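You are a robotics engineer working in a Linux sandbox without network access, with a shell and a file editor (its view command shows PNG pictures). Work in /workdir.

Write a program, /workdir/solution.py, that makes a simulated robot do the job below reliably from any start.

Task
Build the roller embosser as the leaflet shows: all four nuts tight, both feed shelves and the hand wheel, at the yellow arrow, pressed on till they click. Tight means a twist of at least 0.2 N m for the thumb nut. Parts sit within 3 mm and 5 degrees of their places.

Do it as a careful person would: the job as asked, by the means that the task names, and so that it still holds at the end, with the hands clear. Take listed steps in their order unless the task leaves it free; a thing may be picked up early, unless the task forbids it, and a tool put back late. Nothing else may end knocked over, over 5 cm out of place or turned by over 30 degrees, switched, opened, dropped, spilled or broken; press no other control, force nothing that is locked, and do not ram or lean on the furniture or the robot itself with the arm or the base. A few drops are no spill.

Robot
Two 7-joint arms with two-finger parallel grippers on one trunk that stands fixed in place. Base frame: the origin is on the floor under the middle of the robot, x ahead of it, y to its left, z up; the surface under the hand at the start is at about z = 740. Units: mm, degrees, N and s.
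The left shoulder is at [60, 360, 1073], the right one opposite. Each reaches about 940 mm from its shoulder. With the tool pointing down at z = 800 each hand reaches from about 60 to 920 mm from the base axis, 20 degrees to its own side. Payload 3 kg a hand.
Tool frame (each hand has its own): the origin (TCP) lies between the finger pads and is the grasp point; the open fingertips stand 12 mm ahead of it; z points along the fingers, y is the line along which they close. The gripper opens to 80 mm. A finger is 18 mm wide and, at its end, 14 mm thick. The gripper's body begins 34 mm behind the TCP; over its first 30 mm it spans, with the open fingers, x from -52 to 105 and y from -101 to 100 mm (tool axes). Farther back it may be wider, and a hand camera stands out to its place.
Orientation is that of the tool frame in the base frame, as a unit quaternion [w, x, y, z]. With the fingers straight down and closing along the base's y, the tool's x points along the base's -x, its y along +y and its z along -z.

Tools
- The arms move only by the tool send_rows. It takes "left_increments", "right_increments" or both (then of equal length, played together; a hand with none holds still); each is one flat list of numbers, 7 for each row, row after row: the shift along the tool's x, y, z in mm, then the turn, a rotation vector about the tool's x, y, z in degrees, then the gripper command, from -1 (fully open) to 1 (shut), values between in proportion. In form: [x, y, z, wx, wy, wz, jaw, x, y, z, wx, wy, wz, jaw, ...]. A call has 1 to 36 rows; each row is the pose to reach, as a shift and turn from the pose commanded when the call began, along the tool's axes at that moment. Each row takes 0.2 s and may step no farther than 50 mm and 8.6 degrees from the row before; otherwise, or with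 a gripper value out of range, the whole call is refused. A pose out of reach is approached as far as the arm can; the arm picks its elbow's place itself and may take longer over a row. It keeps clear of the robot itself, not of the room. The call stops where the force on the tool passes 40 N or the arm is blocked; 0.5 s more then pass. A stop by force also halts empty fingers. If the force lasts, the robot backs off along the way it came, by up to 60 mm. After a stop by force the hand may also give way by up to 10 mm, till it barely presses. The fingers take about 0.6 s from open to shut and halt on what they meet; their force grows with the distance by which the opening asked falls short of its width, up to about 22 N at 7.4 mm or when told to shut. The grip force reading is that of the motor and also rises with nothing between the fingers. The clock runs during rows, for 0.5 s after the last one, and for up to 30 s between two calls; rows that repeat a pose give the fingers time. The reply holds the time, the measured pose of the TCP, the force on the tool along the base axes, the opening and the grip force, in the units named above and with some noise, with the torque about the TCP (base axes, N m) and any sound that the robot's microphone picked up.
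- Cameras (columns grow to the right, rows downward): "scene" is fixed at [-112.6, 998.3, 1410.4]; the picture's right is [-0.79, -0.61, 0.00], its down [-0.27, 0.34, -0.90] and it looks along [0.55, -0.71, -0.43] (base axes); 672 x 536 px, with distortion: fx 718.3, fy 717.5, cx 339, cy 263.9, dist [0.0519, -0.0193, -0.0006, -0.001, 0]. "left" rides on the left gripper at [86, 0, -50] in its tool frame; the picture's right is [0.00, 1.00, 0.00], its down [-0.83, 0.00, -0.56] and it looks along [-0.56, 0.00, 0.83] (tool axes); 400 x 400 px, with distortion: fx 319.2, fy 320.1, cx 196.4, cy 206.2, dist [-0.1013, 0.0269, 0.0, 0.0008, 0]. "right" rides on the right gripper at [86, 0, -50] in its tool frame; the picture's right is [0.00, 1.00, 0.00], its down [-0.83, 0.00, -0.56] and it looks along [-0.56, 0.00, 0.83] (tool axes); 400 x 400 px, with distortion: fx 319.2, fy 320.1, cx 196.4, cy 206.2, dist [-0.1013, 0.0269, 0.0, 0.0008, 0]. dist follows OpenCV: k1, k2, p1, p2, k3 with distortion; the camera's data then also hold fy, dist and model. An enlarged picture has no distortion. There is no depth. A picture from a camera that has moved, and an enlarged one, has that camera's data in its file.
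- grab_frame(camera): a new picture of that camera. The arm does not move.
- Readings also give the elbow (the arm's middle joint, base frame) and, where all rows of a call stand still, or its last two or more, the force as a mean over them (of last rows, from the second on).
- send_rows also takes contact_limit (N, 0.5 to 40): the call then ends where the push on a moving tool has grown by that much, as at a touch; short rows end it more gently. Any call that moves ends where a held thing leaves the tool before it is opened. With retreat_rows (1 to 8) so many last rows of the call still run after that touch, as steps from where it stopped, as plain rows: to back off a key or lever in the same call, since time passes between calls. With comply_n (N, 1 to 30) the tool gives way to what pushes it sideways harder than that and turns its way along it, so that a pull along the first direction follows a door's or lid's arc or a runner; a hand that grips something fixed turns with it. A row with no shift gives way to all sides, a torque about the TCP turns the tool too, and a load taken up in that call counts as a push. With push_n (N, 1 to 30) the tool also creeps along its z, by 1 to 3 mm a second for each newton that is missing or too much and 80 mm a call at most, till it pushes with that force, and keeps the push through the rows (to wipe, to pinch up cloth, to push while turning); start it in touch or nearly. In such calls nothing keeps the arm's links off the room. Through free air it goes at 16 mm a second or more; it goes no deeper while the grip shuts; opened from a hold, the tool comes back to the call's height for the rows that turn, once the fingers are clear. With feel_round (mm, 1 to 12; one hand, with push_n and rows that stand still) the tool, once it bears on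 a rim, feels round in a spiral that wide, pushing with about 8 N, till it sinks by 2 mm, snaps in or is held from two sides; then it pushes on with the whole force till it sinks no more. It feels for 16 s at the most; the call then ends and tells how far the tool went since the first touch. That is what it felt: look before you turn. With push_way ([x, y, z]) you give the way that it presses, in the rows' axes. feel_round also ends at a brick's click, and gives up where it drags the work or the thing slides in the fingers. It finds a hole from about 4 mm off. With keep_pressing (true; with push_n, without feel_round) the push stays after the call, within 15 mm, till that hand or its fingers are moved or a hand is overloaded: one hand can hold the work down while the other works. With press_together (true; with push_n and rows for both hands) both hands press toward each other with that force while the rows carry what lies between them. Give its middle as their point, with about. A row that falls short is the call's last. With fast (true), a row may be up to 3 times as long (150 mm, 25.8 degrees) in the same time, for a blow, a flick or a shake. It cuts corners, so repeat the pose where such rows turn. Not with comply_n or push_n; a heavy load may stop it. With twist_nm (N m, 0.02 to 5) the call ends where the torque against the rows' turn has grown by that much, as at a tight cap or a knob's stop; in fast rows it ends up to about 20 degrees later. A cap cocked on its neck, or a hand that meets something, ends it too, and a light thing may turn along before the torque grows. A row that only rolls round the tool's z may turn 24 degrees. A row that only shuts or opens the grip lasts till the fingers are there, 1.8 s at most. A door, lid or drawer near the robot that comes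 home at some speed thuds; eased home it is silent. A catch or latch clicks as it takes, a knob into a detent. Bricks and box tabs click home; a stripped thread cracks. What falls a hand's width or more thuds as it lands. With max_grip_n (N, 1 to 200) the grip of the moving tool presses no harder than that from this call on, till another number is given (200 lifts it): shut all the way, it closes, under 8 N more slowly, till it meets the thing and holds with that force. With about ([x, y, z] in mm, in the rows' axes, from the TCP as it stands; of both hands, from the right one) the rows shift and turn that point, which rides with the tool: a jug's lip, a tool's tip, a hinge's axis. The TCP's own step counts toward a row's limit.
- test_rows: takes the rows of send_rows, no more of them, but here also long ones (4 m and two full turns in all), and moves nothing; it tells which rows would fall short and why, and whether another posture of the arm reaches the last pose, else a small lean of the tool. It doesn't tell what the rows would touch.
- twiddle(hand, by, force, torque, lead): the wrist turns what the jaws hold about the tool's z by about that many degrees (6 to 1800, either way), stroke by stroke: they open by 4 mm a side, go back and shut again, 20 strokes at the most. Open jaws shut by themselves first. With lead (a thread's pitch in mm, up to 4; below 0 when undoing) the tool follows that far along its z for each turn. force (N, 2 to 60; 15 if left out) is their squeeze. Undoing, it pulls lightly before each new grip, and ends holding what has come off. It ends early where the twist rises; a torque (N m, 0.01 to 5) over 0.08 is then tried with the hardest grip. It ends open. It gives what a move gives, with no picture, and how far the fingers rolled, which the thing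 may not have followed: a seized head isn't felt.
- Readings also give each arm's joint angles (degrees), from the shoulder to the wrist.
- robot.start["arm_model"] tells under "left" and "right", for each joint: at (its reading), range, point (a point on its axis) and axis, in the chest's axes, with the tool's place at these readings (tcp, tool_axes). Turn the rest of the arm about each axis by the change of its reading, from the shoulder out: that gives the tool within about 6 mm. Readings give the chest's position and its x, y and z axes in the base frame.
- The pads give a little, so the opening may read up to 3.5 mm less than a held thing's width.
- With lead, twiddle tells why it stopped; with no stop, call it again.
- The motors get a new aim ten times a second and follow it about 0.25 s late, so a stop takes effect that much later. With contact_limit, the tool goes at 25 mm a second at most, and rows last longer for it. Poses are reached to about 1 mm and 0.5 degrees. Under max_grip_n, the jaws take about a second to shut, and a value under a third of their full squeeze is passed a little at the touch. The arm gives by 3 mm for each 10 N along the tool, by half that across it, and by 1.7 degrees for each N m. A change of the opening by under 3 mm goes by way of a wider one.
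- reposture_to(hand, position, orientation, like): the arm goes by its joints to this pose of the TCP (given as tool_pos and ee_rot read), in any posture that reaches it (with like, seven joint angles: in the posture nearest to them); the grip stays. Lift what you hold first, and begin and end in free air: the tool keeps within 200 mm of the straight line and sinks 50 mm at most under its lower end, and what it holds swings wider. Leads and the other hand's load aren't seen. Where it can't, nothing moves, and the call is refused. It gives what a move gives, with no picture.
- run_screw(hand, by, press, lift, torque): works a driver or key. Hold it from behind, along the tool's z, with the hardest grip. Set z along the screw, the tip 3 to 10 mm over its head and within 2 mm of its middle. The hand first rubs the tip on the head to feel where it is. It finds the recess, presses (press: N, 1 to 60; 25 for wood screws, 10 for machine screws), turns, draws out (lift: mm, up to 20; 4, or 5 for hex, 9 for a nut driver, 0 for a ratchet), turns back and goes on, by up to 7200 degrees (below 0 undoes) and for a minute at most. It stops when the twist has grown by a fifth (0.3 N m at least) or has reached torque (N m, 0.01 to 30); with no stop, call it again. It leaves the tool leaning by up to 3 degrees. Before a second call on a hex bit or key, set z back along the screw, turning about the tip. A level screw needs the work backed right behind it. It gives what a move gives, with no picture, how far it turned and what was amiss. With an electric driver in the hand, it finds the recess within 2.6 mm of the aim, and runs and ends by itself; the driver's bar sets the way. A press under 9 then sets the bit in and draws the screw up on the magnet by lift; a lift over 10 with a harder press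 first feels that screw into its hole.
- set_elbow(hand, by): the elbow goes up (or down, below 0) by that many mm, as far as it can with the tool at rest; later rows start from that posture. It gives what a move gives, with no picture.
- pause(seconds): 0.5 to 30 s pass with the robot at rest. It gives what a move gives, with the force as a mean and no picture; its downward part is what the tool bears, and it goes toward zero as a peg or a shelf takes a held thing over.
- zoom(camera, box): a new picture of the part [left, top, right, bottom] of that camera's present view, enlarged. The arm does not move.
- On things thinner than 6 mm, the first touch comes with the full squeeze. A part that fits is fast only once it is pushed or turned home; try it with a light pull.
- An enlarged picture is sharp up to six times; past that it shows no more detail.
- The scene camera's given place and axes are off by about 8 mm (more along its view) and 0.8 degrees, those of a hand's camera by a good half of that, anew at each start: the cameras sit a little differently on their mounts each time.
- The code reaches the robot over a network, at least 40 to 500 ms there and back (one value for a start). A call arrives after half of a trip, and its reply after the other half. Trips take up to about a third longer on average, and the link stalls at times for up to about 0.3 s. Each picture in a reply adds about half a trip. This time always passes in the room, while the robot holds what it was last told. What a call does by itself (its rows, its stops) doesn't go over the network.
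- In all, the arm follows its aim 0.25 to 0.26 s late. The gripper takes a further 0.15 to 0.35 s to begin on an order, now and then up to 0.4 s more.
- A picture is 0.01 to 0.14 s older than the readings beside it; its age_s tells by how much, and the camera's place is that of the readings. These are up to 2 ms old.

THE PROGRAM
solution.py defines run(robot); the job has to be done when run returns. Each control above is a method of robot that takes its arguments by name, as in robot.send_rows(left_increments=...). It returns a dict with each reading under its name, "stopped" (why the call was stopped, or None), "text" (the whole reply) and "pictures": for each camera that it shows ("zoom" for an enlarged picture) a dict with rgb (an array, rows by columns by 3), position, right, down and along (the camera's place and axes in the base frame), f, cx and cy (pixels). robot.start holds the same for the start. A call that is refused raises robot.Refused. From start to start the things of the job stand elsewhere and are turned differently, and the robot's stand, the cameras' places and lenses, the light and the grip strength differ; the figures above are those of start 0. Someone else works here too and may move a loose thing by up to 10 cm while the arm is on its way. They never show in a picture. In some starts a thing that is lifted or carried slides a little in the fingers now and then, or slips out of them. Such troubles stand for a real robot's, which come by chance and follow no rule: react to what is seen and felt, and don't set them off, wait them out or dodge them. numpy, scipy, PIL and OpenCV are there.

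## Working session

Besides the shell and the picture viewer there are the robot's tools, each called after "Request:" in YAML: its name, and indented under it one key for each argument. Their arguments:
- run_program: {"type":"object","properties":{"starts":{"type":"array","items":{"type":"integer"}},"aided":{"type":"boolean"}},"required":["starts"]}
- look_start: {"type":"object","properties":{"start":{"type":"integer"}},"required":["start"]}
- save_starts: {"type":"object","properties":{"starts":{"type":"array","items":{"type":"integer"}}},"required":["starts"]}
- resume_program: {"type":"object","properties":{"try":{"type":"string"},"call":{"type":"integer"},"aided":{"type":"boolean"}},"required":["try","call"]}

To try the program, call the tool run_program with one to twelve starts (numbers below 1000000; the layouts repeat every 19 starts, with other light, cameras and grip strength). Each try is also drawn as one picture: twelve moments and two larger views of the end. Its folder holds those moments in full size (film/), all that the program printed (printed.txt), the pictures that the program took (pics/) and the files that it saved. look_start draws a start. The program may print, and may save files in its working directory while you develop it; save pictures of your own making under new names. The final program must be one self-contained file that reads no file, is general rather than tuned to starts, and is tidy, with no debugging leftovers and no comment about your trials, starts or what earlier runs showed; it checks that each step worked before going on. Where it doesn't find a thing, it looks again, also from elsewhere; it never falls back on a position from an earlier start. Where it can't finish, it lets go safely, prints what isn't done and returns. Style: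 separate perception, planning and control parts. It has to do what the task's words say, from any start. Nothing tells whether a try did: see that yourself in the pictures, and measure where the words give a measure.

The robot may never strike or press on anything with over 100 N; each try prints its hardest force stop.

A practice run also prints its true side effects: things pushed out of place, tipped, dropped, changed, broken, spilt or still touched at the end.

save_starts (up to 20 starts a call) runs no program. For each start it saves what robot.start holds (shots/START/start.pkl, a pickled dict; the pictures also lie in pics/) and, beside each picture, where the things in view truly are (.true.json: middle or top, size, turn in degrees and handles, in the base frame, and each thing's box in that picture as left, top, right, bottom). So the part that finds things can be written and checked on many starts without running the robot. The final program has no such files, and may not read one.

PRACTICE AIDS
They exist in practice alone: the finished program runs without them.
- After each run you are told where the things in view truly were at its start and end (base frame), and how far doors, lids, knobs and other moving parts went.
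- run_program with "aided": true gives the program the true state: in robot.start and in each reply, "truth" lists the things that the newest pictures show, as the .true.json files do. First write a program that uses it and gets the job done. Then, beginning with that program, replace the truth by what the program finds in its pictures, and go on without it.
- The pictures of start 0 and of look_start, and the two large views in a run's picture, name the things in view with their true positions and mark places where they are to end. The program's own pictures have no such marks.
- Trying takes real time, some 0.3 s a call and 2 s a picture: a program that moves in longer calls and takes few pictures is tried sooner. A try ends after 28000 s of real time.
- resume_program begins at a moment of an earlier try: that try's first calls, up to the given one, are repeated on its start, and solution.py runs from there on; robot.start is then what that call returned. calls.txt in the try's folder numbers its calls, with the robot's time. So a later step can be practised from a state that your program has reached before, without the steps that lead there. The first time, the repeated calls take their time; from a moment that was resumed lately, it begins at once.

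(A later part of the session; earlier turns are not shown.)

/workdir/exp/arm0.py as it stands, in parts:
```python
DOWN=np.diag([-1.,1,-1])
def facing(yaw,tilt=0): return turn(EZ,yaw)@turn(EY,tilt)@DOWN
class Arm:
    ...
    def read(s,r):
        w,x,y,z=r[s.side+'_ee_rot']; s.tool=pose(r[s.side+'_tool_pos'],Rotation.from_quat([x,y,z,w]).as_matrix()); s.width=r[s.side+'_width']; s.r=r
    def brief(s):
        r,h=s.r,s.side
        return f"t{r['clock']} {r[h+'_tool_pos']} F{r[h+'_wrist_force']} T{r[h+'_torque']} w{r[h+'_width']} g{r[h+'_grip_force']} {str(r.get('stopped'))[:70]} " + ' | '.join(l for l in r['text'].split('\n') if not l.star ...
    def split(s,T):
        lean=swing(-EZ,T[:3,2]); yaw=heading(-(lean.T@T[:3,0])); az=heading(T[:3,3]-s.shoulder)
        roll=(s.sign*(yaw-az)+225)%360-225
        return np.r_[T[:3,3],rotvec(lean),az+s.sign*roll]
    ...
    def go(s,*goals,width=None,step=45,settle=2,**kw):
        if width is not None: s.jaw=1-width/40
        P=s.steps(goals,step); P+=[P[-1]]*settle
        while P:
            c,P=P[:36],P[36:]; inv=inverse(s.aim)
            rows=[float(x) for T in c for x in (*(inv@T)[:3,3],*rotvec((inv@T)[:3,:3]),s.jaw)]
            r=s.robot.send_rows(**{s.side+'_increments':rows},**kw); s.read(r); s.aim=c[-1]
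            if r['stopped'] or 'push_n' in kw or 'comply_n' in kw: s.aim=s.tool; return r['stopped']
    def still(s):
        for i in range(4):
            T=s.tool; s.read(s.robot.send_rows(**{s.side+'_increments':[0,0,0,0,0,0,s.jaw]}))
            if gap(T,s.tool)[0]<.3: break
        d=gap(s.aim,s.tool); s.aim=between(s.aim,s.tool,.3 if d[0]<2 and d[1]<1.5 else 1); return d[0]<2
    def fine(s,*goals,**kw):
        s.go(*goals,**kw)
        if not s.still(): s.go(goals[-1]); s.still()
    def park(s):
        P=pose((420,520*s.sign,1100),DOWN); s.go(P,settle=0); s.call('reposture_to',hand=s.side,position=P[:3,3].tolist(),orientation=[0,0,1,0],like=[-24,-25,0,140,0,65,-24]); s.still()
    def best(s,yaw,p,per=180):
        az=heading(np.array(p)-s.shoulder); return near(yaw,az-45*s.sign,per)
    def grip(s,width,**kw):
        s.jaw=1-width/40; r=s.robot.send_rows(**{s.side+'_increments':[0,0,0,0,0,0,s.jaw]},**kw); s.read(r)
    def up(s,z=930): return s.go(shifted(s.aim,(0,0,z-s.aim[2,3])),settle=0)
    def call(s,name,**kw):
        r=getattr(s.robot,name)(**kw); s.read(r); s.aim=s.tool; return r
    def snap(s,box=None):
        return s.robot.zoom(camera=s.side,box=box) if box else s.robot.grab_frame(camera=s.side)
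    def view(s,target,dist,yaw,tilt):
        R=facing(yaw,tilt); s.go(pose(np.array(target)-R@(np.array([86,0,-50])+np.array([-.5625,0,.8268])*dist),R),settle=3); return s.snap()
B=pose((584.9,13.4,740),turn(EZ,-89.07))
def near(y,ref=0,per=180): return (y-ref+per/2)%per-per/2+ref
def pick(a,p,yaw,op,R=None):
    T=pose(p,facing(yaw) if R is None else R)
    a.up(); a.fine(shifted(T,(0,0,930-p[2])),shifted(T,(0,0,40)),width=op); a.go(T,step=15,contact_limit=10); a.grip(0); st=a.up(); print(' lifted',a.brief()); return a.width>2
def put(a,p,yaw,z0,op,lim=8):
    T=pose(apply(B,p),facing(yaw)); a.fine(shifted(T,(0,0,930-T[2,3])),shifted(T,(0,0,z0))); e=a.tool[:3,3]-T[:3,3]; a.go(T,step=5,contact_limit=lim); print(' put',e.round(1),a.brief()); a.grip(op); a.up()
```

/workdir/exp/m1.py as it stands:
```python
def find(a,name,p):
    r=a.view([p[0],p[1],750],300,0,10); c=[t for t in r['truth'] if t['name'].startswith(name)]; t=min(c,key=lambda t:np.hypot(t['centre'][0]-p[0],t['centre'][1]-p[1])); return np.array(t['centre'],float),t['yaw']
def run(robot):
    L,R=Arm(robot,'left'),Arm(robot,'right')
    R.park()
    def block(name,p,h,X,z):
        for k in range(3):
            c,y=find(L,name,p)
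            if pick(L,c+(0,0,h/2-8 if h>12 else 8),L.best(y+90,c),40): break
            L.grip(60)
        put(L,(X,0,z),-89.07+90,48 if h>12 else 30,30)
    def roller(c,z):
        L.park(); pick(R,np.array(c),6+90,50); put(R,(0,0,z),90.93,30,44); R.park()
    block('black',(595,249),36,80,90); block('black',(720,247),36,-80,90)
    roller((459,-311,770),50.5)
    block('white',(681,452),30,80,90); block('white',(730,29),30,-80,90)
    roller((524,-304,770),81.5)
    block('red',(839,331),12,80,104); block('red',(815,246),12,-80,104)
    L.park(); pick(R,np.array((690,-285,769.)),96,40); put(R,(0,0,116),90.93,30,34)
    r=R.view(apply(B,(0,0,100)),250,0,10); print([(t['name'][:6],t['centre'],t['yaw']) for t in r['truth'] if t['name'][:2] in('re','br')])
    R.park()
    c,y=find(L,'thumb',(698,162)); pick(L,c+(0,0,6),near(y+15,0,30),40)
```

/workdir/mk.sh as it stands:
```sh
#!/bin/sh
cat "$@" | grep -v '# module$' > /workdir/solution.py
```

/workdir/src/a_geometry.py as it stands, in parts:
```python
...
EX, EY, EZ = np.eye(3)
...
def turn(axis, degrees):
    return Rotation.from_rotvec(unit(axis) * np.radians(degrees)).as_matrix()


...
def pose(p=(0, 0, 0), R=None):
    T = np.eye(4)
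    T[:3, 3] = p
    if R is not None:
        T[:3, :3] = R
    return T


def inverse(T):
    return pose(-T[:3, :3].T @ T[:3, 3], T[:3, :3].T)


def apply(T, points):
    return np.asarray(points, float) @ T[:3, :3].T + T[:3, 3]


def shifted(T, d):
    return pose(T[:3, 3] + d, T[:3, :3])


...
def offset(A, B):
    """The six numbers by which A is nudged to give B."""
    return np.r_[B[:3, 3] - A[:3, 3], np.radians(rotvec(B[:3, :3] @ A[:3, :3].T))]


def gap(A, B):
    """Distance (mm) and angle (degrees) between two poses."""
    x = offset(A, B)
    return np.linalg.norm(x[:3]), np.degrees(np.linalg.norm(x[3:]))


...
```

Request:
run_program:
  starts: [8]
  aided: true

```text
start 8: the program ran to its end; ended at 253 s after 156 calls; force stops 0; side effects: em nut1 is still touched; picture: runs/012_start8/film.png
truly, at the start (base frame, mm): embosser base middle [585.0, 14.0, 800.0], turned -89.0 degrees; black foot block middle [595.0, 249.0, 766.0], turned 79.0 degrees; white bearing block middle [681.0, 452.0, 755.0], turned 120.0 degrees; red pressure block middle [839.0, 331.0, 746.0], turned 80.0 degrees; black foot block middle [720.0, 247.0, 766.0], turned 13.0 degrees; white bearing block middle [730.0, 29.0, 755.0], turned 49.0 degrees; red pressure block middle [815.0, 246.0, 746.0], turned 35.0 degrees; grey rubber roller middle [459.0, -311.0, 767.0], turned -174.0 degrees; pink star roller middle [525.0, -315.0, 767.0], turned -174.0 degrees; bridge plate middle [690.0, -285.0, 762.0], turned -84.0 degrees; cream feed shelf middle [447.0, 386.0, 773.0], turned 28.0 degrees; cream feed shelf middle [583.0, 347.0, 781.0], turned 171.0 degrees; thumb nut middle [698.0, 162.0, 756.0], turned 112.0 degrees; thumb nut middle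 [648.0, 194.0, 756.0], turned -97.0 degrees; thumb nut middle [568.0, 172.0, 756.0], turned -87.0 degrees; thumb nut middle [504.0, 204.0, 756.0], turned 150.0 degrees
truly, at the end (base frame, mm): embosser base middle [585.0, 14.0, 800.0], turned -89.0 degrees; black foot block middle [586.0, -67.0, 776.0], turned 91.0 degrees; white bearing block middle [587.0, -66.0, 809.0], turned 91.0 degrees; red pressure block middle [586.0, -66.0, 830.0], turned 91.0 degrees; black foot block middle [583.0, 94.0, 776.0], turned 91.0 degrees; white bearing block middle [584.0, 93.0, 809.0], turned 91.0 degrees; red pressure block middle [583.0, 94.0, 830.0], turned 92.0 degrees; grey rubber roller middle [585.0, 14.0, 788.0], turned -179.0 degrees; pink star roller middle [585.0, 3.0, 819.0], turned -179.0 degrees; bridge plate middle [584.0, 14.0, 850.0], turned -89.0 degrees; cream feed shelf middle [447.0, 386.0, 773.0], turned 28.0 degrees; cream feed shelf middle [583.0, 347.0, 781.0], turned 171.0 degrees; thumb nut middle [697.0, 163.0, 924.0], turned 112.0 degrees; thumb nut middle [648.0, 194.0, 756.0], turned -97.0 degrees; thumb nut middle [568.0, 172.0, 756.0], turned -87.0 degrees; thumb nut middle [504.0, 204.0, 756.0], turned 150.0 degrees
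 lifted t16.5 [594.7, 249.8, 930.4] F[-0.5, 0.4, -0.5] T[0.0, 0.01, 0.01] w20.1 g21.5 None 
 put [ 0.1 -0.2 49.3] t23.3 [586.6, -66.5, 830.5] F[2.3, 0.1, -0.1] T[-0.02, 0.03, 0.0] w20.1 g21.3 None 
 lifted t39.5 [720.4, 247.7, 931.5] F[0.4, 0.5, -1.4] T[0.0, 0.02, -0.02] w20.2 g21.4 None 
 put [ 0.9  0.4 47.8] t45.1 [584.3, 93.5, 873.0] F[-0.2, -0.3, -0.7] T[0.0, 0.02, -0.02] w20.2 g20.9 stopped in row 3 (left hand): the force on the tool changed by as much 
 lifted t64.5 [458.6, -311.0, 929.8] F[0.2, -0.1, -2.2] T[0.01, 0.02, -0.02] w29.4 g20.7 None 
 put [ 0.4  0.8 31.3] t72.5 [584.5, 13.1, 792.3] F[0.0, 0.5, -2.6] T[0.03, -0.01, 0.0] w29.3 g21.1 stopped in row 9 (right hand): the force on the tool changed by as muc 
 lifted t94.5 [679.7, 451.1, 929.7] F[0.1, -0.5, -0.7] T[-0.03, -0.02, -0.02] w19.9 g21.0 None 
 put [-0.5 -0.7 51.5] t102.5 [585.6, -65.7, 866.2] F[-2.8, -1.2, 2.2] T[-0.01, 0.0, 0.0] w19.9 g21.0 stopped in row 4 (left hand): the force on the tool changed by as much 
 lifted t118.6 [730.5, 30.2, 930.2] F[0.1, 0.3, 0.5] T[-0.04, 0.0, -0.01] w19.8 g21.6 None 
 put [ 1.6  0.5 48.3] t123.5 [585.2, 94.0, 866.9] F[0.7, -0.1, 0.5] T[0.02, -0.03, -0.02] w19.8 g21.3 stopped in row 4 (left hand): the force on the tool changed by as much 
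 lifted t142.4 [523.2, -304.5, 930.0] F[0.1, 0.3, -3.2] T[0.0, -0.01, 0.02] w29.6 g20.7 None 
 put [-1.2  1.1 30.8] t148.6 [585.1, 14.2, 823.1] F[-0.6, 0.9, 0.1] T[0.27, 0.0, -0.07] w29.6 g20.8 None 
 lifted t171.6 [838.7, 330.6, 931.4] F[0.2, -0.2, 0.6] T[0.03, 0.0, -0.01] w19.7 g20.6 None 
 put [-0.7  0.7 29.1] t180.6 [585.8, -65.6, 845.9] F[0.0, 1.3, 4.0] T[0.09, 0.05, 0.04] w19.7 g21.1 None 
 lifted t198.4 [815.0, 246.3, 930.8] F[0.3, 0.0, 0.0] T[-0.01, 0.0, -0.04] w20.0 g21.0 None 
 put [ 0.5 -0.7 30.3] t203.2 [583.9, 92.8, 873.9] F[0.9, 0.6, -0.5] T[-0.01, 0.0, 0.0] w20.0 g21.0 stopped in row 3 (left hand): the force on the tool changed by as much 
 lifted t222.1 [689.4, -285.6, 928.4] F[-0.1, 0.5, -2.7] T[-0.01, -0.02, 0.01] w13.9 g20.9 None 
 put [-0.4 -0.7 29.4] t227.6 [585.0, 13.5, 865.7] F[0.2, 1.0, -3.1] T[0.0, 0.03, 0.04] w13.9 g20.8 stopped in row 6 (right hand): the force on the tool changed by as muc 
[('red pr', [586.0, -66.0, 830.0], 91.0), ('red pr', [583.0, 94.0, 830.0], 92.0), ('bridge', [584.0, 14.0, 850.0], -89.0)]
 lifted t253.2 [697.6, 162.8, 929.7] F[-0.1, 0.9, -1.6] T[0.0, 0.04, -0.03] w24.7 g21.1 None
```

```bash
cd /workdir && cat > exp/m2.py <<'E'
def nuts(a): 
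    r=a.robot.grab_frame(camera='scene'); return [(t['centre'],t['yaw'],t['tilt']) for t in r['truth'] if t['name'][:2] in('th','em') and t['centre'][2]>790]
def run(robot):
    L,R=Arm(robot,'left'),Arm(robot,'right'); L.still()
    T=pose(apply(B,(-80,26,140)),facing(-30)); L.fine(shifted(T,(0,0,50)),T); L.snap(); print(L.brief(),T[:3,3],nuts(L))
    L.go(shifted(T,(0,0,-25)),step=2,contact_limit=5); print(L.brief(),nuts(L))
    r=robot.send_rows(left_increments=[0,0,0,0,0,0,1]*8,push_n=5); L.read(r); print(L.brief(),nuts(L))
    for i in range(4):
        r=L.call('twiddle',hand='left',by=360,lead=2,torque=0.35,force=20); print(L.brief(),nuts(L))
    L.snap()
E
./mk.sh src/a_geometry.py exp/arm0.py exp/m2.py
```

```text
(no output)
```

Request:
resume_program:
  try: "012_start8"
  call: 156
  aided: true

```text
start 8: the program ran to its end; ended at 358 s after 19 calls; force stops 0; side effects: em bridge is still touched; picture: runs/013_start8/film.png
truly, at the start (base frame, mm): embosser base middle [585.0, 14.0, 800.0], turned -89.0 degrees; black foot block middle [595.0, 249.0, 766.0], turned 79.0 degrees; white bearing block middle [681.0, 452.0, 755.0], turned 120.0 degrees; red pressure block middle [839.0, 331.0, 746.0], turned 80.0 degrees; black foot block middle [720.0, 247.0, 766.0], turned 13.0 degrees; white bearing block middle [730.0, 29.0, 755.0], turned 49.0 degrees; red pressure block middle [815.0, 246.0, 746.0], turned 35.0 degrees; grey rubber roller middle [459.0, -311.0, 767.0], turned -174.0 degrees; pink star roller middle [525.0, -315.0, 767.0], turned -174.0 degrees; bridge plate middle [690.0, -285.0, 762.0], turned -84.0 degrees; cream feed shelf middle [447.0, 386.0, 773.0], turned 28.0 degrees; cream feed shelf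 middle [583.0, 347.0, 781.0], turned 171.0 degrees; thumb nut middle [698.0, 162.0, 756.0], turned 112.0 degrees; thumb nut middle [648.0, 194.0, 756.0], turned -97.0 degrees; thumb nut middle [568.0, 172.0, 756.0], turned -87.0 degrees; thumb nut middle [504.0, 204.0, 756.0], turned 150.0 degrees
truly, at the end (base frame, mm): embosser base middle [585.0, 14.0, 800.0], turned -89.0 degrees; black foot block middle [586.0, -67.0, 776.0], turned 91.0 degrees; white bearing block middle [586.0, -66.0, 810.0], turned 91.0 degrees; red pressure block middle [585.0, -66.0, 832.0], turned 91.0 degrees; black foot block middle [720.0, 247.0, 766.0], turned 13.0 degrees; white bearing block middle [583.0, 94.0, 792.0], turned 91.0 degrees; red pressure block middle [584.0, 94.0, 824.0], turned 91.0 degrees; grey rubber roller middle [585.0, 12.0, 781.0], turned -137.0 degrees; pink star roller middle [585.0, 4.0, 812.0], turned -143.0 degrees; bridge plate middle [591.0, 18.0, 868.0], turned -89.0 degrees; cream feed shelf middle [447.0, 386.0, 773.0], turned 28.0 degrees; cream feed shelf middle [583.0, 347.0, 781.0], turned 171.0 degrees; thumb nut middle [572.0, 103.0, 858.0], turned 104.0 degrees; thumb nut middle [648.0, 194.0, 756.0], turned -97.0 degrees; thumb nut middle [568.0, 172.0, 756.0], turned -87.0 degrees; thumb nut middle [504.0, 204.0, 756.0], turned 150.0 degrees
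t252.7 [610.3, 94.2, 881.3] F[0.0, 0.2, 0.3] T[0.0, -0.01, 0.02] w23.8 g20.7 None  [609.5981071   93.81146377 880.        ] [([585.0, 14.0, 800.0], -89.0, 0), ([612.0, 93.0, 877.0], 82.0, 0)]
t254.1 [610.3, 94.2, 881.3] F[-0.2, 0.5, 0.0] T[-0.03, -0.02, 0.04] w23.8 g21.3 stopped in row 2 (left hand): the force on the tool changed by as much  [([585.0, 14.0, 800.0], -89.0, 0), ([612.0, 93.0, 877.0], 82.0, 0)]
t256.4 [610.4, 94.1, 881.3] F[-1.0, 0.2, 4.2] T[0.02, -0.02, 0.05] w23.8 g20.7 None  [([585.0, 14.0, 800.0], -89.0, 0), ([612.0, 93.0, 877.0], 82.0, 0)]
t276.0 [609.7, 94.5, 881.6] F[0.2, -1.0, -0.1] T[-0.02, 0.0, 0.02] w38.1 g0.1 None fingers rolled: 360.0 | strokes: 3 [([585.0, 14.0, 800.0], -89.0, 0), ([610.0, 93.0, 877.0], 82.0, 0)]
t303.2 [609.9, 96.2, 881.5] F[-0.3, 0.6, 0.9] T[0.0, 0.02, 0.04] w38.1 g0.1 None fingers rolled: 360.0 | strokes: 3 [([585.0, 14.0, 800.0], -89.0, 0), ([612.0, 95.0, 877.0], 83.0, 0)]
t330.6 [609.3, 97.7, 881.5] F[-0.1, -1.1, 0.8] T[-0.01, -0.01, -0.04] w38.1 g0.0 None fingers rolled: 360.0 | strokes: 3 [([585.0, 14.0, 800.0], -89.0, 0), ([612.0, 96.0, 877.0], 82.0, 0)]
t357.9 [608.3, 99.6, 882.3] F[-0.9, 0.9, 1.7] T[-0.08, -0.04, 0.0] w37.4 g0.1 None fingers rolled: 360.0 | strokes: 3 [([585.0, 14.0, 800.0], -89.0, 0), ([572.0, 103.0, 858.0], 104.0, 32)]
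```

```bash
cd /workdir
python - <<'E'
s=open('exp/arm0.py').read()
s=s.replace("a.go(T,step=5,contact_limit=lim); print(' put',e.round(1),a.brief())","n=[a.go(T,step=5,contact_limit=lim) and round(a.tool[2,3],1) for k in range(3) if gap(a.tool,T)[0]>2]; print(' put',e.round(1),n,a.tool[2,3])").replace("print(' lifted',a.brief())","print(' lifted',a.width,st,end='')")
open('exp/arm0.py','w').write(s)
s=open('exp/m1.py').read()
s=s[:s.index("    c,y=find(L,'thumb'")]
s+='''    def nuts(k=('th','em')):
        r=robot.grab_frame(camera='scene'); return [(t['centre'],t['yaw'],t['tilt']) for t in r['truth'] if t['name'][:2] in k and t['centre'][2]>790]
    for n,(p,post,lead) in enumerate((((698,162),(-80,26),2),((648,194),(80,-26),3))):
        c,y=find(L,'thumb',p); pick(L,c+(0,0,6),near(y+15,-30,30),40)
        T=pose(apply(B,(*post,140)),facing(-30)); L.fine(shifted(T,(0,0,50)),T); L.snap(); print((L.tool-T)[:3,3].round(1),nuts()[1:])
        L.go(shifted(T,(0,0,-25)),step=2,contact_limit=5); print(L.brief())
        r=robot.send_rows(left_increments=[0,0,0,0,0,0,1]*8,push_n=5,**({'feel_round':3} if n else {})); L.read(r); print(L.brief(),nuts()[1:])
        for i in range(7):
            r=L.call('twiddle',hand='left',by=360,lead=lead,torque=0.35,force=20); print(L.brief(),nuts())
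            if 'rolled: 360' not in r['text']: break
        L.jaw=0; L.up()
    L.park()
    W=pose((602,-295,775),turn(EZ,-84)); G=pose((0,0,0),turn(EY,25)@DOWN); T=W@G
    R.fine(shifted(T,(0,0,160)),shifted(T,(0,0,50)),width=76); R.snap(); print(R.go(T,step=10,contact_limit=8)); R.grip(0); R.up(); print(R.brief())
    T=B@pose((130,0,79))@G; R.fine(shifted(T,(0,0,110)),T); R.snap(); print((R.tool-T)[:3,3].round(1))
    for lim in (4,8,14,22):
        R.go(B@pose((100,0,79))@G,step=2,contact_limit=lim); print(lim,apply(inverse(B),R.tool[:3,3]).round(1),R.brief(),nuts(('em','pi')))
        if 'heard' in R.r['text']: break
    R.snap()
'''
open('exp/m1.py','w').write(s)
E
./mk.sh src/a_geometry.py exp/arm0.py exp/m1.py; python -c "
from solution import *
G=turn(EY,25)@DOWN; print(G.round(2))"
```

```text
[[-0.91  0.   -0.42]
 [ 0.    1.    0.  ]
 [ 0.42  0.   -0.91]]
```

```bash
cd /workdir && sed -i 's/turn(EY,25)@DOWN/turn(EY,25)@facing(180)/' exp/m1.py && ./mk.sh src/a_geometry.py exp/arm0.py exp/m1.py && python -c "import solution"
```

```text
(no output)
```

Request:
run_program:
  starts: [8]
  aided: true

```text
start 8: the program ran to its end; ended at 527 s after 236 calls; force stops 2, the hardest at 40 N; side effects: em wheel is still touched; picture: runs/014_start8/film.png
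truly, at the start (base frame, mm): embosser base middle [585.0, 14.0, 800.0], turned -89.0 degrees; black foot block middle [595.0, 249.0, 766.0], turned 79.0 degrees; white bearing block middle [681.0, 452.0, 755.0], turned 120.0 degrees; red pressure block middle [839.0, 331.0, 746.0], turned 80.0 degrees; black foot block middle [720.0, 247.0, 766.0], turned 13.0 degrees; white bearing block middle [730.0, 29.0, 755.0], turned 49.0 degrees; red pressure block middle [815.0, 246.0, 746.0], turned 35.0 degrees; grey rubber roller middle [459.0, -311.0, 767.0], turned -174.0 degrees; pink star roller middle [525.0, -315.0, 767.0], turned -174.0 degrees; bridge plate middle [690.0, -285.0, 762.0], turned -84.0 degrees; cream feed shelf middle [447.0, 386.0, 773.0], turned 28.0 degrees; cream feed shelf middle [583.0, 347.0, 781.0], turned 171.0 degrees; thumb nut middle [698.0, 162.0, 756.0], turned 112.0 degrees; thumb nut middle [648.0, 194.0, 756.0], turned -97.0 degrees; thumb nut middle [568.0, 172.0, 756.0], turned -87.0 degrees; thumb nut middle [504.0, 204.0, 756.0], turned 150.0 degrees
truly, at the end (base frame, mm): embosser base middle [584.0, 25.0, 800.0], turned -88.0 degrees; black foot block middle [588.0, -55.0, 776.0], turned 92.0 degrees; white bearing block middle [587.0, -55.0, 810.0], turned 92.0 degrees; red pressure block middle [587.0, -55.0, 832.0], turned 92.0 degrees; white bearing block middle [582.0, 105.0, 792.0], turned 92.0 degrees; red pressure block middle [583.0, 105.0, 823.0], turned 92.0 degrees; grey rubber roller middle [584.0, 24.0, 781.0], turned -136.0 degrees; pink star roller middle [585.0, 16.0, 812.0], turned -142.0 degrees; bridge plate middle [585.0, 26.0, 848.0], turned -88.0 degrees; cream feed shelf middle [447.0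, 386.0, 773.0], turned 28.0 degrees; cream feed shelf middle [583.0, 347.0, 781.0], turned 171.0 degrees; thumb nut middle [568.0, 172.0, 756.0], turned -87.0 degrees; thumb nut middle [504.0, 204.0, 756.0], turned 150.0 degrees; black hand wheel middle [588.0, -94.0, 822.0], turned 25.0 degrees; roller board middle [583.0, -296.0, 754.0], turned -84.0 degrees; roller embosser leaflet middle [904.0, -61.0, 873.0], turned -87.0 degrees
strokes: 3 [([584.0, 14.0, 800.0], -89.0, 0), ([609.0, 95.0, 853.0], 105.0, 0)]
t450.0 [608.0, 94.8, 859.0] F[0.7, 0.3, 0.1] T[-0.02, 0.02, 0.01] w40.4 g0.0 None fingers rolled: 360.0 | strokes: 3 [([584.0, 14.0, 800.0], -89.0, 0), ([609.0, 95.0, 852.0], 122.0, 0)]
t462.9 [608.2, 94.9, 858.8] F[-0.9, -0.1, 0.1] T[0.0, -0.01, 0.01] w38.9 g0.0 the twist at the wrist rose to the torque asked for fingers rolled: 11.0 | strokes: 2 [([584.0, 14.0, 800.0], -89.0, 0), ([608.0, 95.0, 852.0], 105.0, 0)]
 lifted 0.0 None[ 0.5 -0.5  0.1] [([608.0, 95.0, 852.0], 105.0, 0)]
t488.5 [560.1, -67.3, 873.2] F[0.1, -0.6, 0.9] T[0.02, -0.04, 0.0] w0.0 g16.5 stopped in row 6 (left hand): the force on the tool changed by as much stops so far: 1, the hardest at 40 N
t492.8 [558.5, -65.4, 873.6] F[0.1, -0.6, 0.9] T[0.02, -0.02, 0.0] w0.3 g0.1 stopped in row 8 (left hand): the force on the tool passed its limit a the left tool went since the first touch: [-1.7, 1.8, 0.5] | stops so far: 2, the hardest at 40 N [([608.0, 95.0, 852.0], 105.0, 0)]
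t495.1 [558.9, -65.0, 873.1] F[0.0, -0.3, 0.8] T[0.01, 0.02, 0.0] w0.1 g0.0 the jaws are shut, and hold nothing stops so far: 2, the hardest at 40 N | fingers rolled: 0.0 | strokes: 0 [([584.0, 14.0, 800.0], -89.0, 0), ([608.0, 95.0, 852.0], 105.0, 0)]
None
t514.1 [601.2, -295.4, 931.3] F[-0.8, -0.7, -0.7] T[0.03, -0.04, 0.01] w53.4 g20.8 None stops so far: 2, the hardest at 40 N
[-0.9 -0.3  0.5]
4 [119.    0.3  79.9] t519.6 [587.1, -105.6, 819.9] F[-0.1, -0.9, 0.7] T[-0.03, 0.01, -0.04] w53.4 g20.8 stopped in row 8 (right hand): the force on the tool changed by as muc stops so far: 2, the hardest at 40 N [([584.0, 14.0, 800.0], -89.0, 0), ([584.0, 5.0, 812.0], -142.0, 84)]
8 [119.   -0.2  79.9] t521.1 [586.6, -105.6, 819.9] F[0.1, -1.9, -0.9] T[0.01, -0.06, -0.03] w53.4 g21.1 stopped in row 4 (right hand): the force on the tool changed by as muc stops so far: 2, the hardest at 40 N [([584.0, 14.0, 800.0], -89.0, 0), ([584.0, 5.0, 812.0], -142.0, 84)]
14 [118.2   0.3  80. ] t523.0 [587.1, -104.8, 820.0] F[0.2, 0.1, -0.1] T[0.03, 0.03, -0.02] w53.4 g21.2 stopped in row 5 (right hand): the force on the tool changed by as muc stops so far: 2, the hardest at 40 N [([584.0, 15.0, 800.0], -89.0, 0), ([585.0, 6.0, 812.0], -142.0, 84)]
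22 [107.7   1.8  79.7] t526.1 [588.4, -94.3, 819.7] F[1.4, -17.0, 1.3] T[0.14, -0.01, -0.07] w53.4 g21.3 None stops so far: 2, the hardest at 40 N [([584.0, 25.0, 800.0], -88.0, 0), ([585.0, 16.0, 812.0], -142.0, 84)]
```

```bash
cd /workdir && head -22 runs/014_start8/printed.txt | cut -c1-250; ls runs/014_start8/pics | tr '\n' ' '
```

```text
 lifted 20.1 None put [-0.6 -0.7 48. ] [np.float64(874.6), None] 829.9
 lifted 0.0 None lifted 20.5 None put [ 89.6 182.6  99.7] [None] 830.2
 lifted 29.3 None put [ 0.4  0.1 30.8] [None] 791.7
 lifted 19.9 None put [ 0.1  0.2 46.7] [None] 829.6
 lifted 19.9 None put [-0.  -0.2 47.4] [None] 830.2
 lifted 29.8 None put [ 0.7 -0.6 29.3] [None] 821.8
 lifted 19.9 None put [-1.4  0.4 29.4] [np.float64(858.7), np.float64(846.3), None] 846.0
 lifted 19.8 None put [-0.3 -0.5 29.2] [None] 843.4
 lifted 14.0 None put [-0.3 -1.5 30.1] [np.float64(859.7), np.float64(859.6), np.float64(859.6)] 859.6
[('red pr', [586.0, -66.0, 831.0], 91.0), ('red pr', [584.0, 94.0, 832.0], 91.0), ('bridge', [585.0, 14.0, 853.0], -89.0)]
 lifted 25.5 None[-0.3 -0.4  0.6] [([609.0, 94.0, 876.0], 105.0, 0)]
t292.2 [609.9, 93.6, 864.7] F[-0.1, -0.3, -1.0] T[0.01, 0.04, -0.02] w25.5 g21.5 stopped in row 10 (left hand): the force on the tool changed by as muc 
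t294.4 [609.9, 93.6, 864.7] F[-1.5, 1.2, 4.3] T[0.03, 0.03, 0.01] w25.5 g21.2 None  [([610.0, 94.0, 860.0], 105.0, 0)]
t314.1 [609.5, 94.4, 863.6] F[0.5, -0.7, 0.1] T[-0.01, 0.0, 0.02] w39.5 g0.1 None fingers rolled: 360.0 | strokes: 3 [([585.0, 14.0, 800.0], -89.0, 0), ([609.0, 94.0, 858.0], 106.0, 0)]
t341.1 [608.6, 95.2, 863.0] F[-0.7, 0.8, 0.3] T[-0.01, 0.02, -0.03] w39.5 g0.0 None fingers rolled: 360.0 | strokes: 3 [([585.0, 14.0, 800.0], -89.0, 0), ([609.0, 94.0, 857.0], 106.0, 0)]
t368.2 [609.3, 94.6, 861.7] F[-0.8, 1.1, 0.4] T[0.02, -0.03, 0.01] w40.6 g0.0 None fingers rolled: 360.0 | strokes: 3 [([584.0, 14.0, 800.0], -89.0, 0), ([609.0, 94.0, 856.0], 105.0, 0)]
t395.6 [609.0, 94.6, 861.2] F[-0.4, 0.5, -0.1] T[0.0, -0.01, -0.04] w39.6 g0.0 None fingers rolled: 360.0 | strokes: 3 [([584.0, 14.0, 800.0], -89.0, 0), ([609.0, 94.0, 855.0], 105.0, 0)]
t422.9 [608.5, 94.5, 859.8] F[1.4, -0.8, 1.5] T[-0.04, -0.01, 0.03] w39.6 g0.0 None fingers rolled: 360.0 | strokes: 3 [([584.0, 14.0, 800.0], -89.0, 0), ([609.0, 95.0, 853.0], 105.0, 0)]
t450.0 [608.0, 94.8, 859.0] F[0.7, 0.3, 0.1] T[-0.02, 0.02, 0.01] w40.4 g0.0 None fingers rolled: 360.0 | strokes: 3 [([584.0, 14.0, 800.0], -89.0, 0), ([609.0, 95.0, 852.0], 122.0, 0)]
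t462.9 [608.2, 94.9, 858.8] F[-0.9, -0.1, 0.1] T[0.0, -0.01, 0.01] w38.9 g0.0 the twist at the wrist rose to the torque asked for fingers rolled: 11.0 | strokes: 2 [([584.0, 14.0, 800.0], -89.0, 0), ([608.0, 95.0, 852.0], 105.0, 0)]
 lifted 0.0 None[ 0.5 -0.5  0.1] [([608.0, 95.0, 852.0], 105.0, 0)]
t488.5 [560.1, -67.3, 873.2] F[0.1, -0.6, 0.9] T[0.02, -0.04, 0.0] w0.0 g16.5 stopped in row 6 (left hand): the force on the tool changed by as much stops so far: 1, the hardest at 40 N
000_left.json 000_left.png 000_right.json 000_right.png 000_scene.json 000_scene.png 007_left.json 007_left.png 025_left.json 025_left.png 039_left.json 039_left.png 081_left.json 081_left.png 099_left.json 099_left.png 136_left.json 136_left.png 156_left.json 156_left.png 190_right.json 190_right.png 196_left.json 196_left.png 210_left.json 210_left.png 211_scene.json 211_scene.png 214_scene.json 214_scene.png 217_scene.json 217_scene.png 220_scene.json 220_scene.png 223_scene.json 223_scene.png 226_scene.json 226_scene.png 229_scene.json 229_scene.png 232_scene.json 232_scene.png 234_scene.json 234_scene.png 237_left.json 237_left.png 249_left.json 249_left.png 250_scene.json 250_scene.png 253_scene.json 253_scene.png 255_scene.json 255_scene.png 262_right.json 262_right.png 268_right.json 268_right.png 270_scene.json 270_scene.png 272_scene.json 272_scene.png 274_scene.json 274_scene.png 276_scene.json 276_scene.png 277_right.json 277_right.png 
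```

View /workdir/runs/014_start8/film.png

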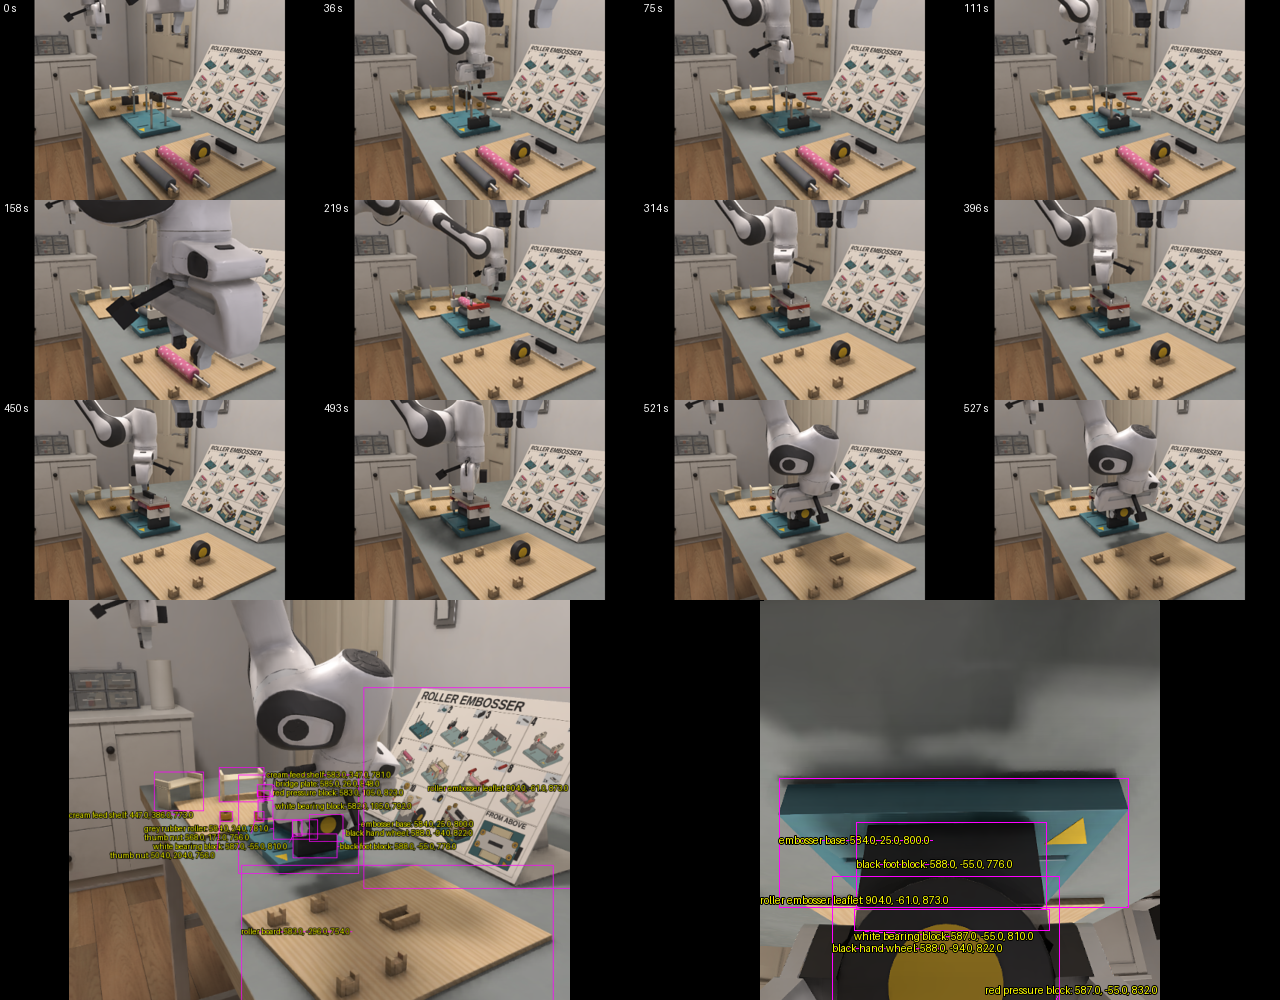

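```bash
cd /workdir
cat > exp/m4.py <<'E'
def run(robot):
    L,R=Arm(robot,'left'),Arm(robot,'right'); global B
    T0=robot.start['truth']; get=lambda n,T=T0:[t for t in T if n in t['name']]
    b=get('base')[0]; B=pose((*b['centre'][:2],740),turn(EZ,b['yaw'])); by=b['yaw']
    R.park(); seen={}
    def look(a,p,d=300):
        r=a.view([p[0],p[1],750],d,0,10)
        for t in r['truth']:
            if t['name'] not in seen and any(k in t['name'] for k in('board','leaf','wheel')): seen[t['name']]=t; print({k:v for k,v in t.items() if k!='box'})
        return r['truth']
    def block(name,i,h,X):
        p=get(name)[i]['centre']
        for k in range(3):
            t=min(get(name,look(L,p)),key=lambda t:np.hypot(t['centre'][0]-p[0],t['centre'][1]-p[1])); c=np.array(t['centre'])
            if pick(L,c+(0,0,h/2-8 if h>12 else 8),L.best(t['yaw']+90,c),40): break
            L.grip(60)
        put(L,(X,0,90 if h>12 else 104),L.best(by+90,B[:3,3]),48 if h>12 else 30,30)
    def roller(name,z):
        L.park(); t=get(name)[0]; c=np.array(t['centre'])+(0,0,3)-turn(EZ,t['yaw']+90)[:,0]*(11 if name=='pink' else 0); pick(R,c,t['yaw']+270,50); put(R,(0,0,z),by+180,30,44); R.park()
    block('foot',0,36,80); block('foot',1,36,-80); roller('grey',50.5); block('white',0,30,80); block('white',1,30,-80); roller('pink',81.5)
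    L.park(); t=get('pink')[0]; T=look(R,np.array(t['centre'])+(80,0,0),230); w=get('wheel',T)[0]
    W=pose(w['centre'],turn(EZ,t['yaw']+90)); G=pose((0,0,0),turn(EY,25)@facing(180)); T=W@G
    R.fine(shifted(T,(0,0,160)),shifted(T,(0,0,50)),width=76); R.snap(); print(R.go(T,step=10,contact_limit=8)); R.grip(0); R.up(); print(R.width)
    T=B@pose((130,0,79))@G; R.fine(shifted(T,(0,0,110)),T)
    def st(): return [(t['centre'],t['yaw']) for t in R.snap()['truth'] if t['name'][:7] in('embosse','pink st','black h')]
    print(st()); R.go(B@pose((100,0,79))@G,step=2,contact_limit=4); R.still(); R.aim=R.tool
    for i in range(16):
        R.go(shifted(R.aim,-B[:3,0]*1.5),settle=2); r=R.r; print(apply(inverse(B),R.tool[:3,3]).round(1),(B[:3,:3].T@r['right_wrist_force']).round(1),[l for l in r['text'].split('\n') if 'heard' in l],end=';')
    print(st())
E
./mk.sh src/a_geometry.py exp/arm0.py exp/m4.py; python -c "import solution"
```

```text
(no output)
```

Request:
run_program:
  starts: [1,4]
  aided: true

```text
start 1: the program crashed; ended at 189 s after 124 calls; force stops 0; side effects: none; picture: runs/015_start1/film.png
truly, at the start (base frame, mm): embosser base middle [536.0, 10.0, 800.0], turned -89.0 degrees; black foot block middle [683.0, 375.0, 766.0], turned -173.0 degrees; white bearing block middle [602.0, 443.0, 755.0], turned -127.0 degrees; red pressure block middle [379.0, 444.0, 746.0], turned -144.0 degrees; black foot block middle [681.0, -51.0, 758.0], turned 177.0 degrees; white bearing block middle [755.0, 250.0, 755.0], turned 120.0 degrees; red pressure block middle [517.0, 375.0, 754.0], turned -141.0 degrees; grey rubber roller middle [409.0, -263.0, 767.0], turned -180.0 degrees; pink star roller middle [474.0, -274.0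, 767.0], turned -180.0 degrees; bridge plate middle [705.0, -337.0, 760.0], turned -92.0 degrees; cream feed shelf middle [364.0, 346.0, 773.0], turned 83.0 degrees; cream feed shelf middle [394.0, -51.0, 773.0], turned -120.0 degrees; thumb nut middle [668.0, 292.0, 756.0], turned 120.0 degrees; thumb nut middle [615.0, 190.0, 756.0], turned 80.0 degrees; thumb nut middle [539.0, 295.0, 756.0], turned -89.0 degrees; thumb nut middle [498.0, 147.0, 756.0], turned -76.0 degrees
truly, at the end (base frame, mm): embosser base middle [536.0, 11.0, 800.0], turned -89.0 degrees; black foot block middle [543.0, -201.0, 758.0], turned 137.0 degrees; white bearing block middle [538.0, -70.0, 790.0], turned -89.0 degrees; red pressure block middle [379.0, 444.0, 746.0], turned -144.0 degrees; black foot block middle [533.0, 91.0, 776.0], turned -88.0 degrees; white bearing block middle [534.0, 90.0, 833.0], turned 91.0 degrees; red pressure block middle [517.0, 375.0, 754.0], turned -141.0 degrees; grey rubber roller middle [535.0, 15.0, 790.0], turned 69.0 degrees; pink star roller middle [537.0, -5.0, 819.0], turned 126.0 degrees; bridge plate middle [706.0, -337.0, 760.0], turned -92.0 degrees; cream feed shelf middle [364.0, 346.0, 773.0], turned 83.0 degrees; cream feed shelf middle [394.0, -51.0, 773.0], turned -120.0 degrees; thumb nut middle [668.0, 292.0, 756.0], turned 120.0 degrees; thumb nut middle [615.0, 190.0, 756.0], turned 80.0 degrees; thumb nut middle [539.0, 295.0, 756.0], turned -89.0 degrees; thumb nut middle [498.0, 147.0, 756.0], turned -76.0 degrees
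 lifted 19.9 None put [ 0.7 -3.4 57.2] [np.float64(887.3), np.float64(887.3), np.float64(887.3)] 887.3
 lifted 20.0 None put [-0.2 -0.3 47.6] [np.float64(873.0), np.float64(873.0), np.float64(873.0)] 873.0
 lifted 29.5 None put [ 0.7  0.3 30.4] [np.float64(803.5), np.float64(798.0), np.float64(795.4)] 795.4
 lifted 19.7 None put [-0.6  0.3 42.4] [None] 829.8
 lifted 19.6 None put [ 0.5 -0.4 46.5] [np.float64(865.5), np.float64(865.5), np.float64(865.5)] 865.5
 lifted 29.4 None put [ 0.6  0.6 31.1] [np.float64(826.5), np.float64(826.4), np.float64(826.5)] 826.5
Traceback (most recent call last):
  File "solution.py", line 261, in run
    L.park(); t=get('pink')[0]; T=look(R,np.array(t['centre'])+(80,0,0),230); w=get('wheel',T)[0]
                                                                                ~~~~~~~~~~~~~~^^^
IndexError: list index out of range

start 4: the program crashed; ended at 224 s after 123 calls; force stops 0; side effects: none; picture: runs/015_start4/film.png
truly, at the start (base frame, mm): embosser base middle [490.0, -100.0, 800.0], turned -90.0 degrees; black foot block middle [722.0, 293.0, 758.0], turned -78.0 degrees; white bearing block middle [553.0, 344.0, 755.0], turned 2.0 degrees; red pressure block middle [602.0, 238.0, 754.0], turned 97.0 degrees; black foot block middle [637.0, -20.0, 758.0], turned -150.0 degrees; white bearing block middle [392.0, 54.0, 763.0], turned -23.0 degrees; red pressure block middle [460.0, 211.0, 754.0], turned -170.0 degrees; grey rubber roller middle [360.0, -364.0, 767.0], turned 177.0 degrees; pink star roller middle [425.0, -379.0, 767.0], turned 177.0 degrees; bridge plate middle [593.0, -377.0, 762.0], turned -93.0 degrees; cream feed shelf middle [384.0, 375.0, 773.0], turned -18.0 degrees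; cream feed shelf middle [362.0, 156.0, 781.0], turned -85.0 degrees; thumb nut middle [689.0, 211.0, 748.0], turned -64.0 degrees; thumb nut middle [620.0, 134.0, 756.0], turned -25.0 degrees; thumb nut middle [579.0, 78.0, 756.0], turned -24.0 degrees; thumb nut middle [442.0, 75.0, 756.0], turned 90.0 degrees
truly, at the end (base frame, mm): embosser base middle [490.0, -100.0, 800.0], turned -90.0 degrees; black foot block middle [491.0, -180.0, 776.0], turned 90.0 degrees; white bearing block middle [491.0, -181.0, 809.0], turned -90.0 degrees; red pressure block middle [602.0, 238.0, 754.0], turned 97.0 degrees; black foot block middle [491.0, -20.0, 776.0], turned 90.0 degrees; white bearing block middle [491.0, -20.0, 809.0], turned -90.0 degrees; red pressure block middle [460.0, 211.0, 754.0], turned -170.0 degrees; grey rubber roller middle [491.0, -101.0, 788.0], turned -180.0 degrees; pink star roller middle [491.0, -114.0, 819.0], turned -180.0 degrees; bridge plate middle [593.0, -377.0, 762.0], turned -93.0 degrees; cream feed shelf middle [384.0, 375.0, 773.0], turned -18.0 degrees; cream feed shelf middle [362.0, 156.0, 781.0], turned -85.0 degrees; thumb nut middle [620.0, 134.0, 756.0], turned -25.0 degrees; thumb nut middle [579.0, 78.0, 756.0], turned -24.0 degrees; thumb nut middle [442.0, 75.0, 756.0], turned 90.0 degrees; black hand wheel middle [501.0, -372.0, 775.0], turned 177.0 degrees
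 lifted 19.9 None put [ 0.2  1.  47.9] [None] 830.6
 lifted 0.0 None lifted 19.9 None put [ 0.  -1.5 51.8] [np.float64(880.9), np.float64(880.9), np.float64(880.9)] 880.9
 lifted 29.7 None put [-0.4 -1.1 29.8] [None] 791.9
 lifted 19.7 None put [ 0.5  0.9 47.3] [np.float64(874.7), np.float64(874.4), None] 830.2
 lifted 19.8 None put [ 0.8 -0.1 47.9] [np.float64(867.5), np.float64(867.0), None] 830.5
 lifted 29.7 None put [ 1.3  1.  30.1] [None, None, None] 823.2
Traceback (most recent call last):
  File "solution.py", line 261, in run
    L.park(); t=get('pink')[0]; T=look(R,np.array(t['centre'])+(80,0,0),230); w=get('wheel',T)[0]
                                                                                ~~~~~~~~~~~~~~^^^
IndexError: list index out of range
```

```bash
cd /workdir
python - <<'E'
s=open('exp/arm0.py').read()
s=s.replace("n=[a.go(T,step=5,contact_limit=lim) and round(a.tool[2,3],1) for k in range(3) if gap(a.tool,T)[0]>2]; print(' put',e.round(1),n,a.tool[2,3])",
"n=[a.go(shifted(a.aim,(0,0,T[2,3]-a.aim[2,3])),step=3,contact_limit=12,comply_n=2) and float(a.tool[2,3]) for k in range(3) if a.tool[2,3]-T[2,3]>2]; print(' put',e.round(1),n,offset(T,a.tool)[:3].round(1),np.degrees(offset(T,a.tool)[3:]).round(1))")
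open('exp/arm0.py','w').write(s)
s=open('exp/m4.py').read()
s=s.replace("T=look(R,np.array(t['centre'])+(80,0,0),230); w=get('wheel',T)[0]","w={'centre':np.array(t['centre'])+turn(EZ,t['yaw'])@(-77,-11,8)}")
s=s.replace("R.park(); seen={}","""R.park(); seen={}
    robot.grab_frame(camera='right')
    for bx in ([200,130,260,190],[400,220,470,290],[220,320,290,390]):
        for t in robot.zoom(camera='scene',box=bx)['truth']:
            if t['name'] not in seen and any(k in t['name'] for k in('board','leaf','wheel')): seen[t['name']]=t; print({k:v for k,v in t.items() if k!='box'})""")
open('exp/m4.py','w').write(s)
E
./mk.sh src/a_geometry.py exp/arm0.py exp/m4.py; python -c "import solution"
```

```text
(no output)
```

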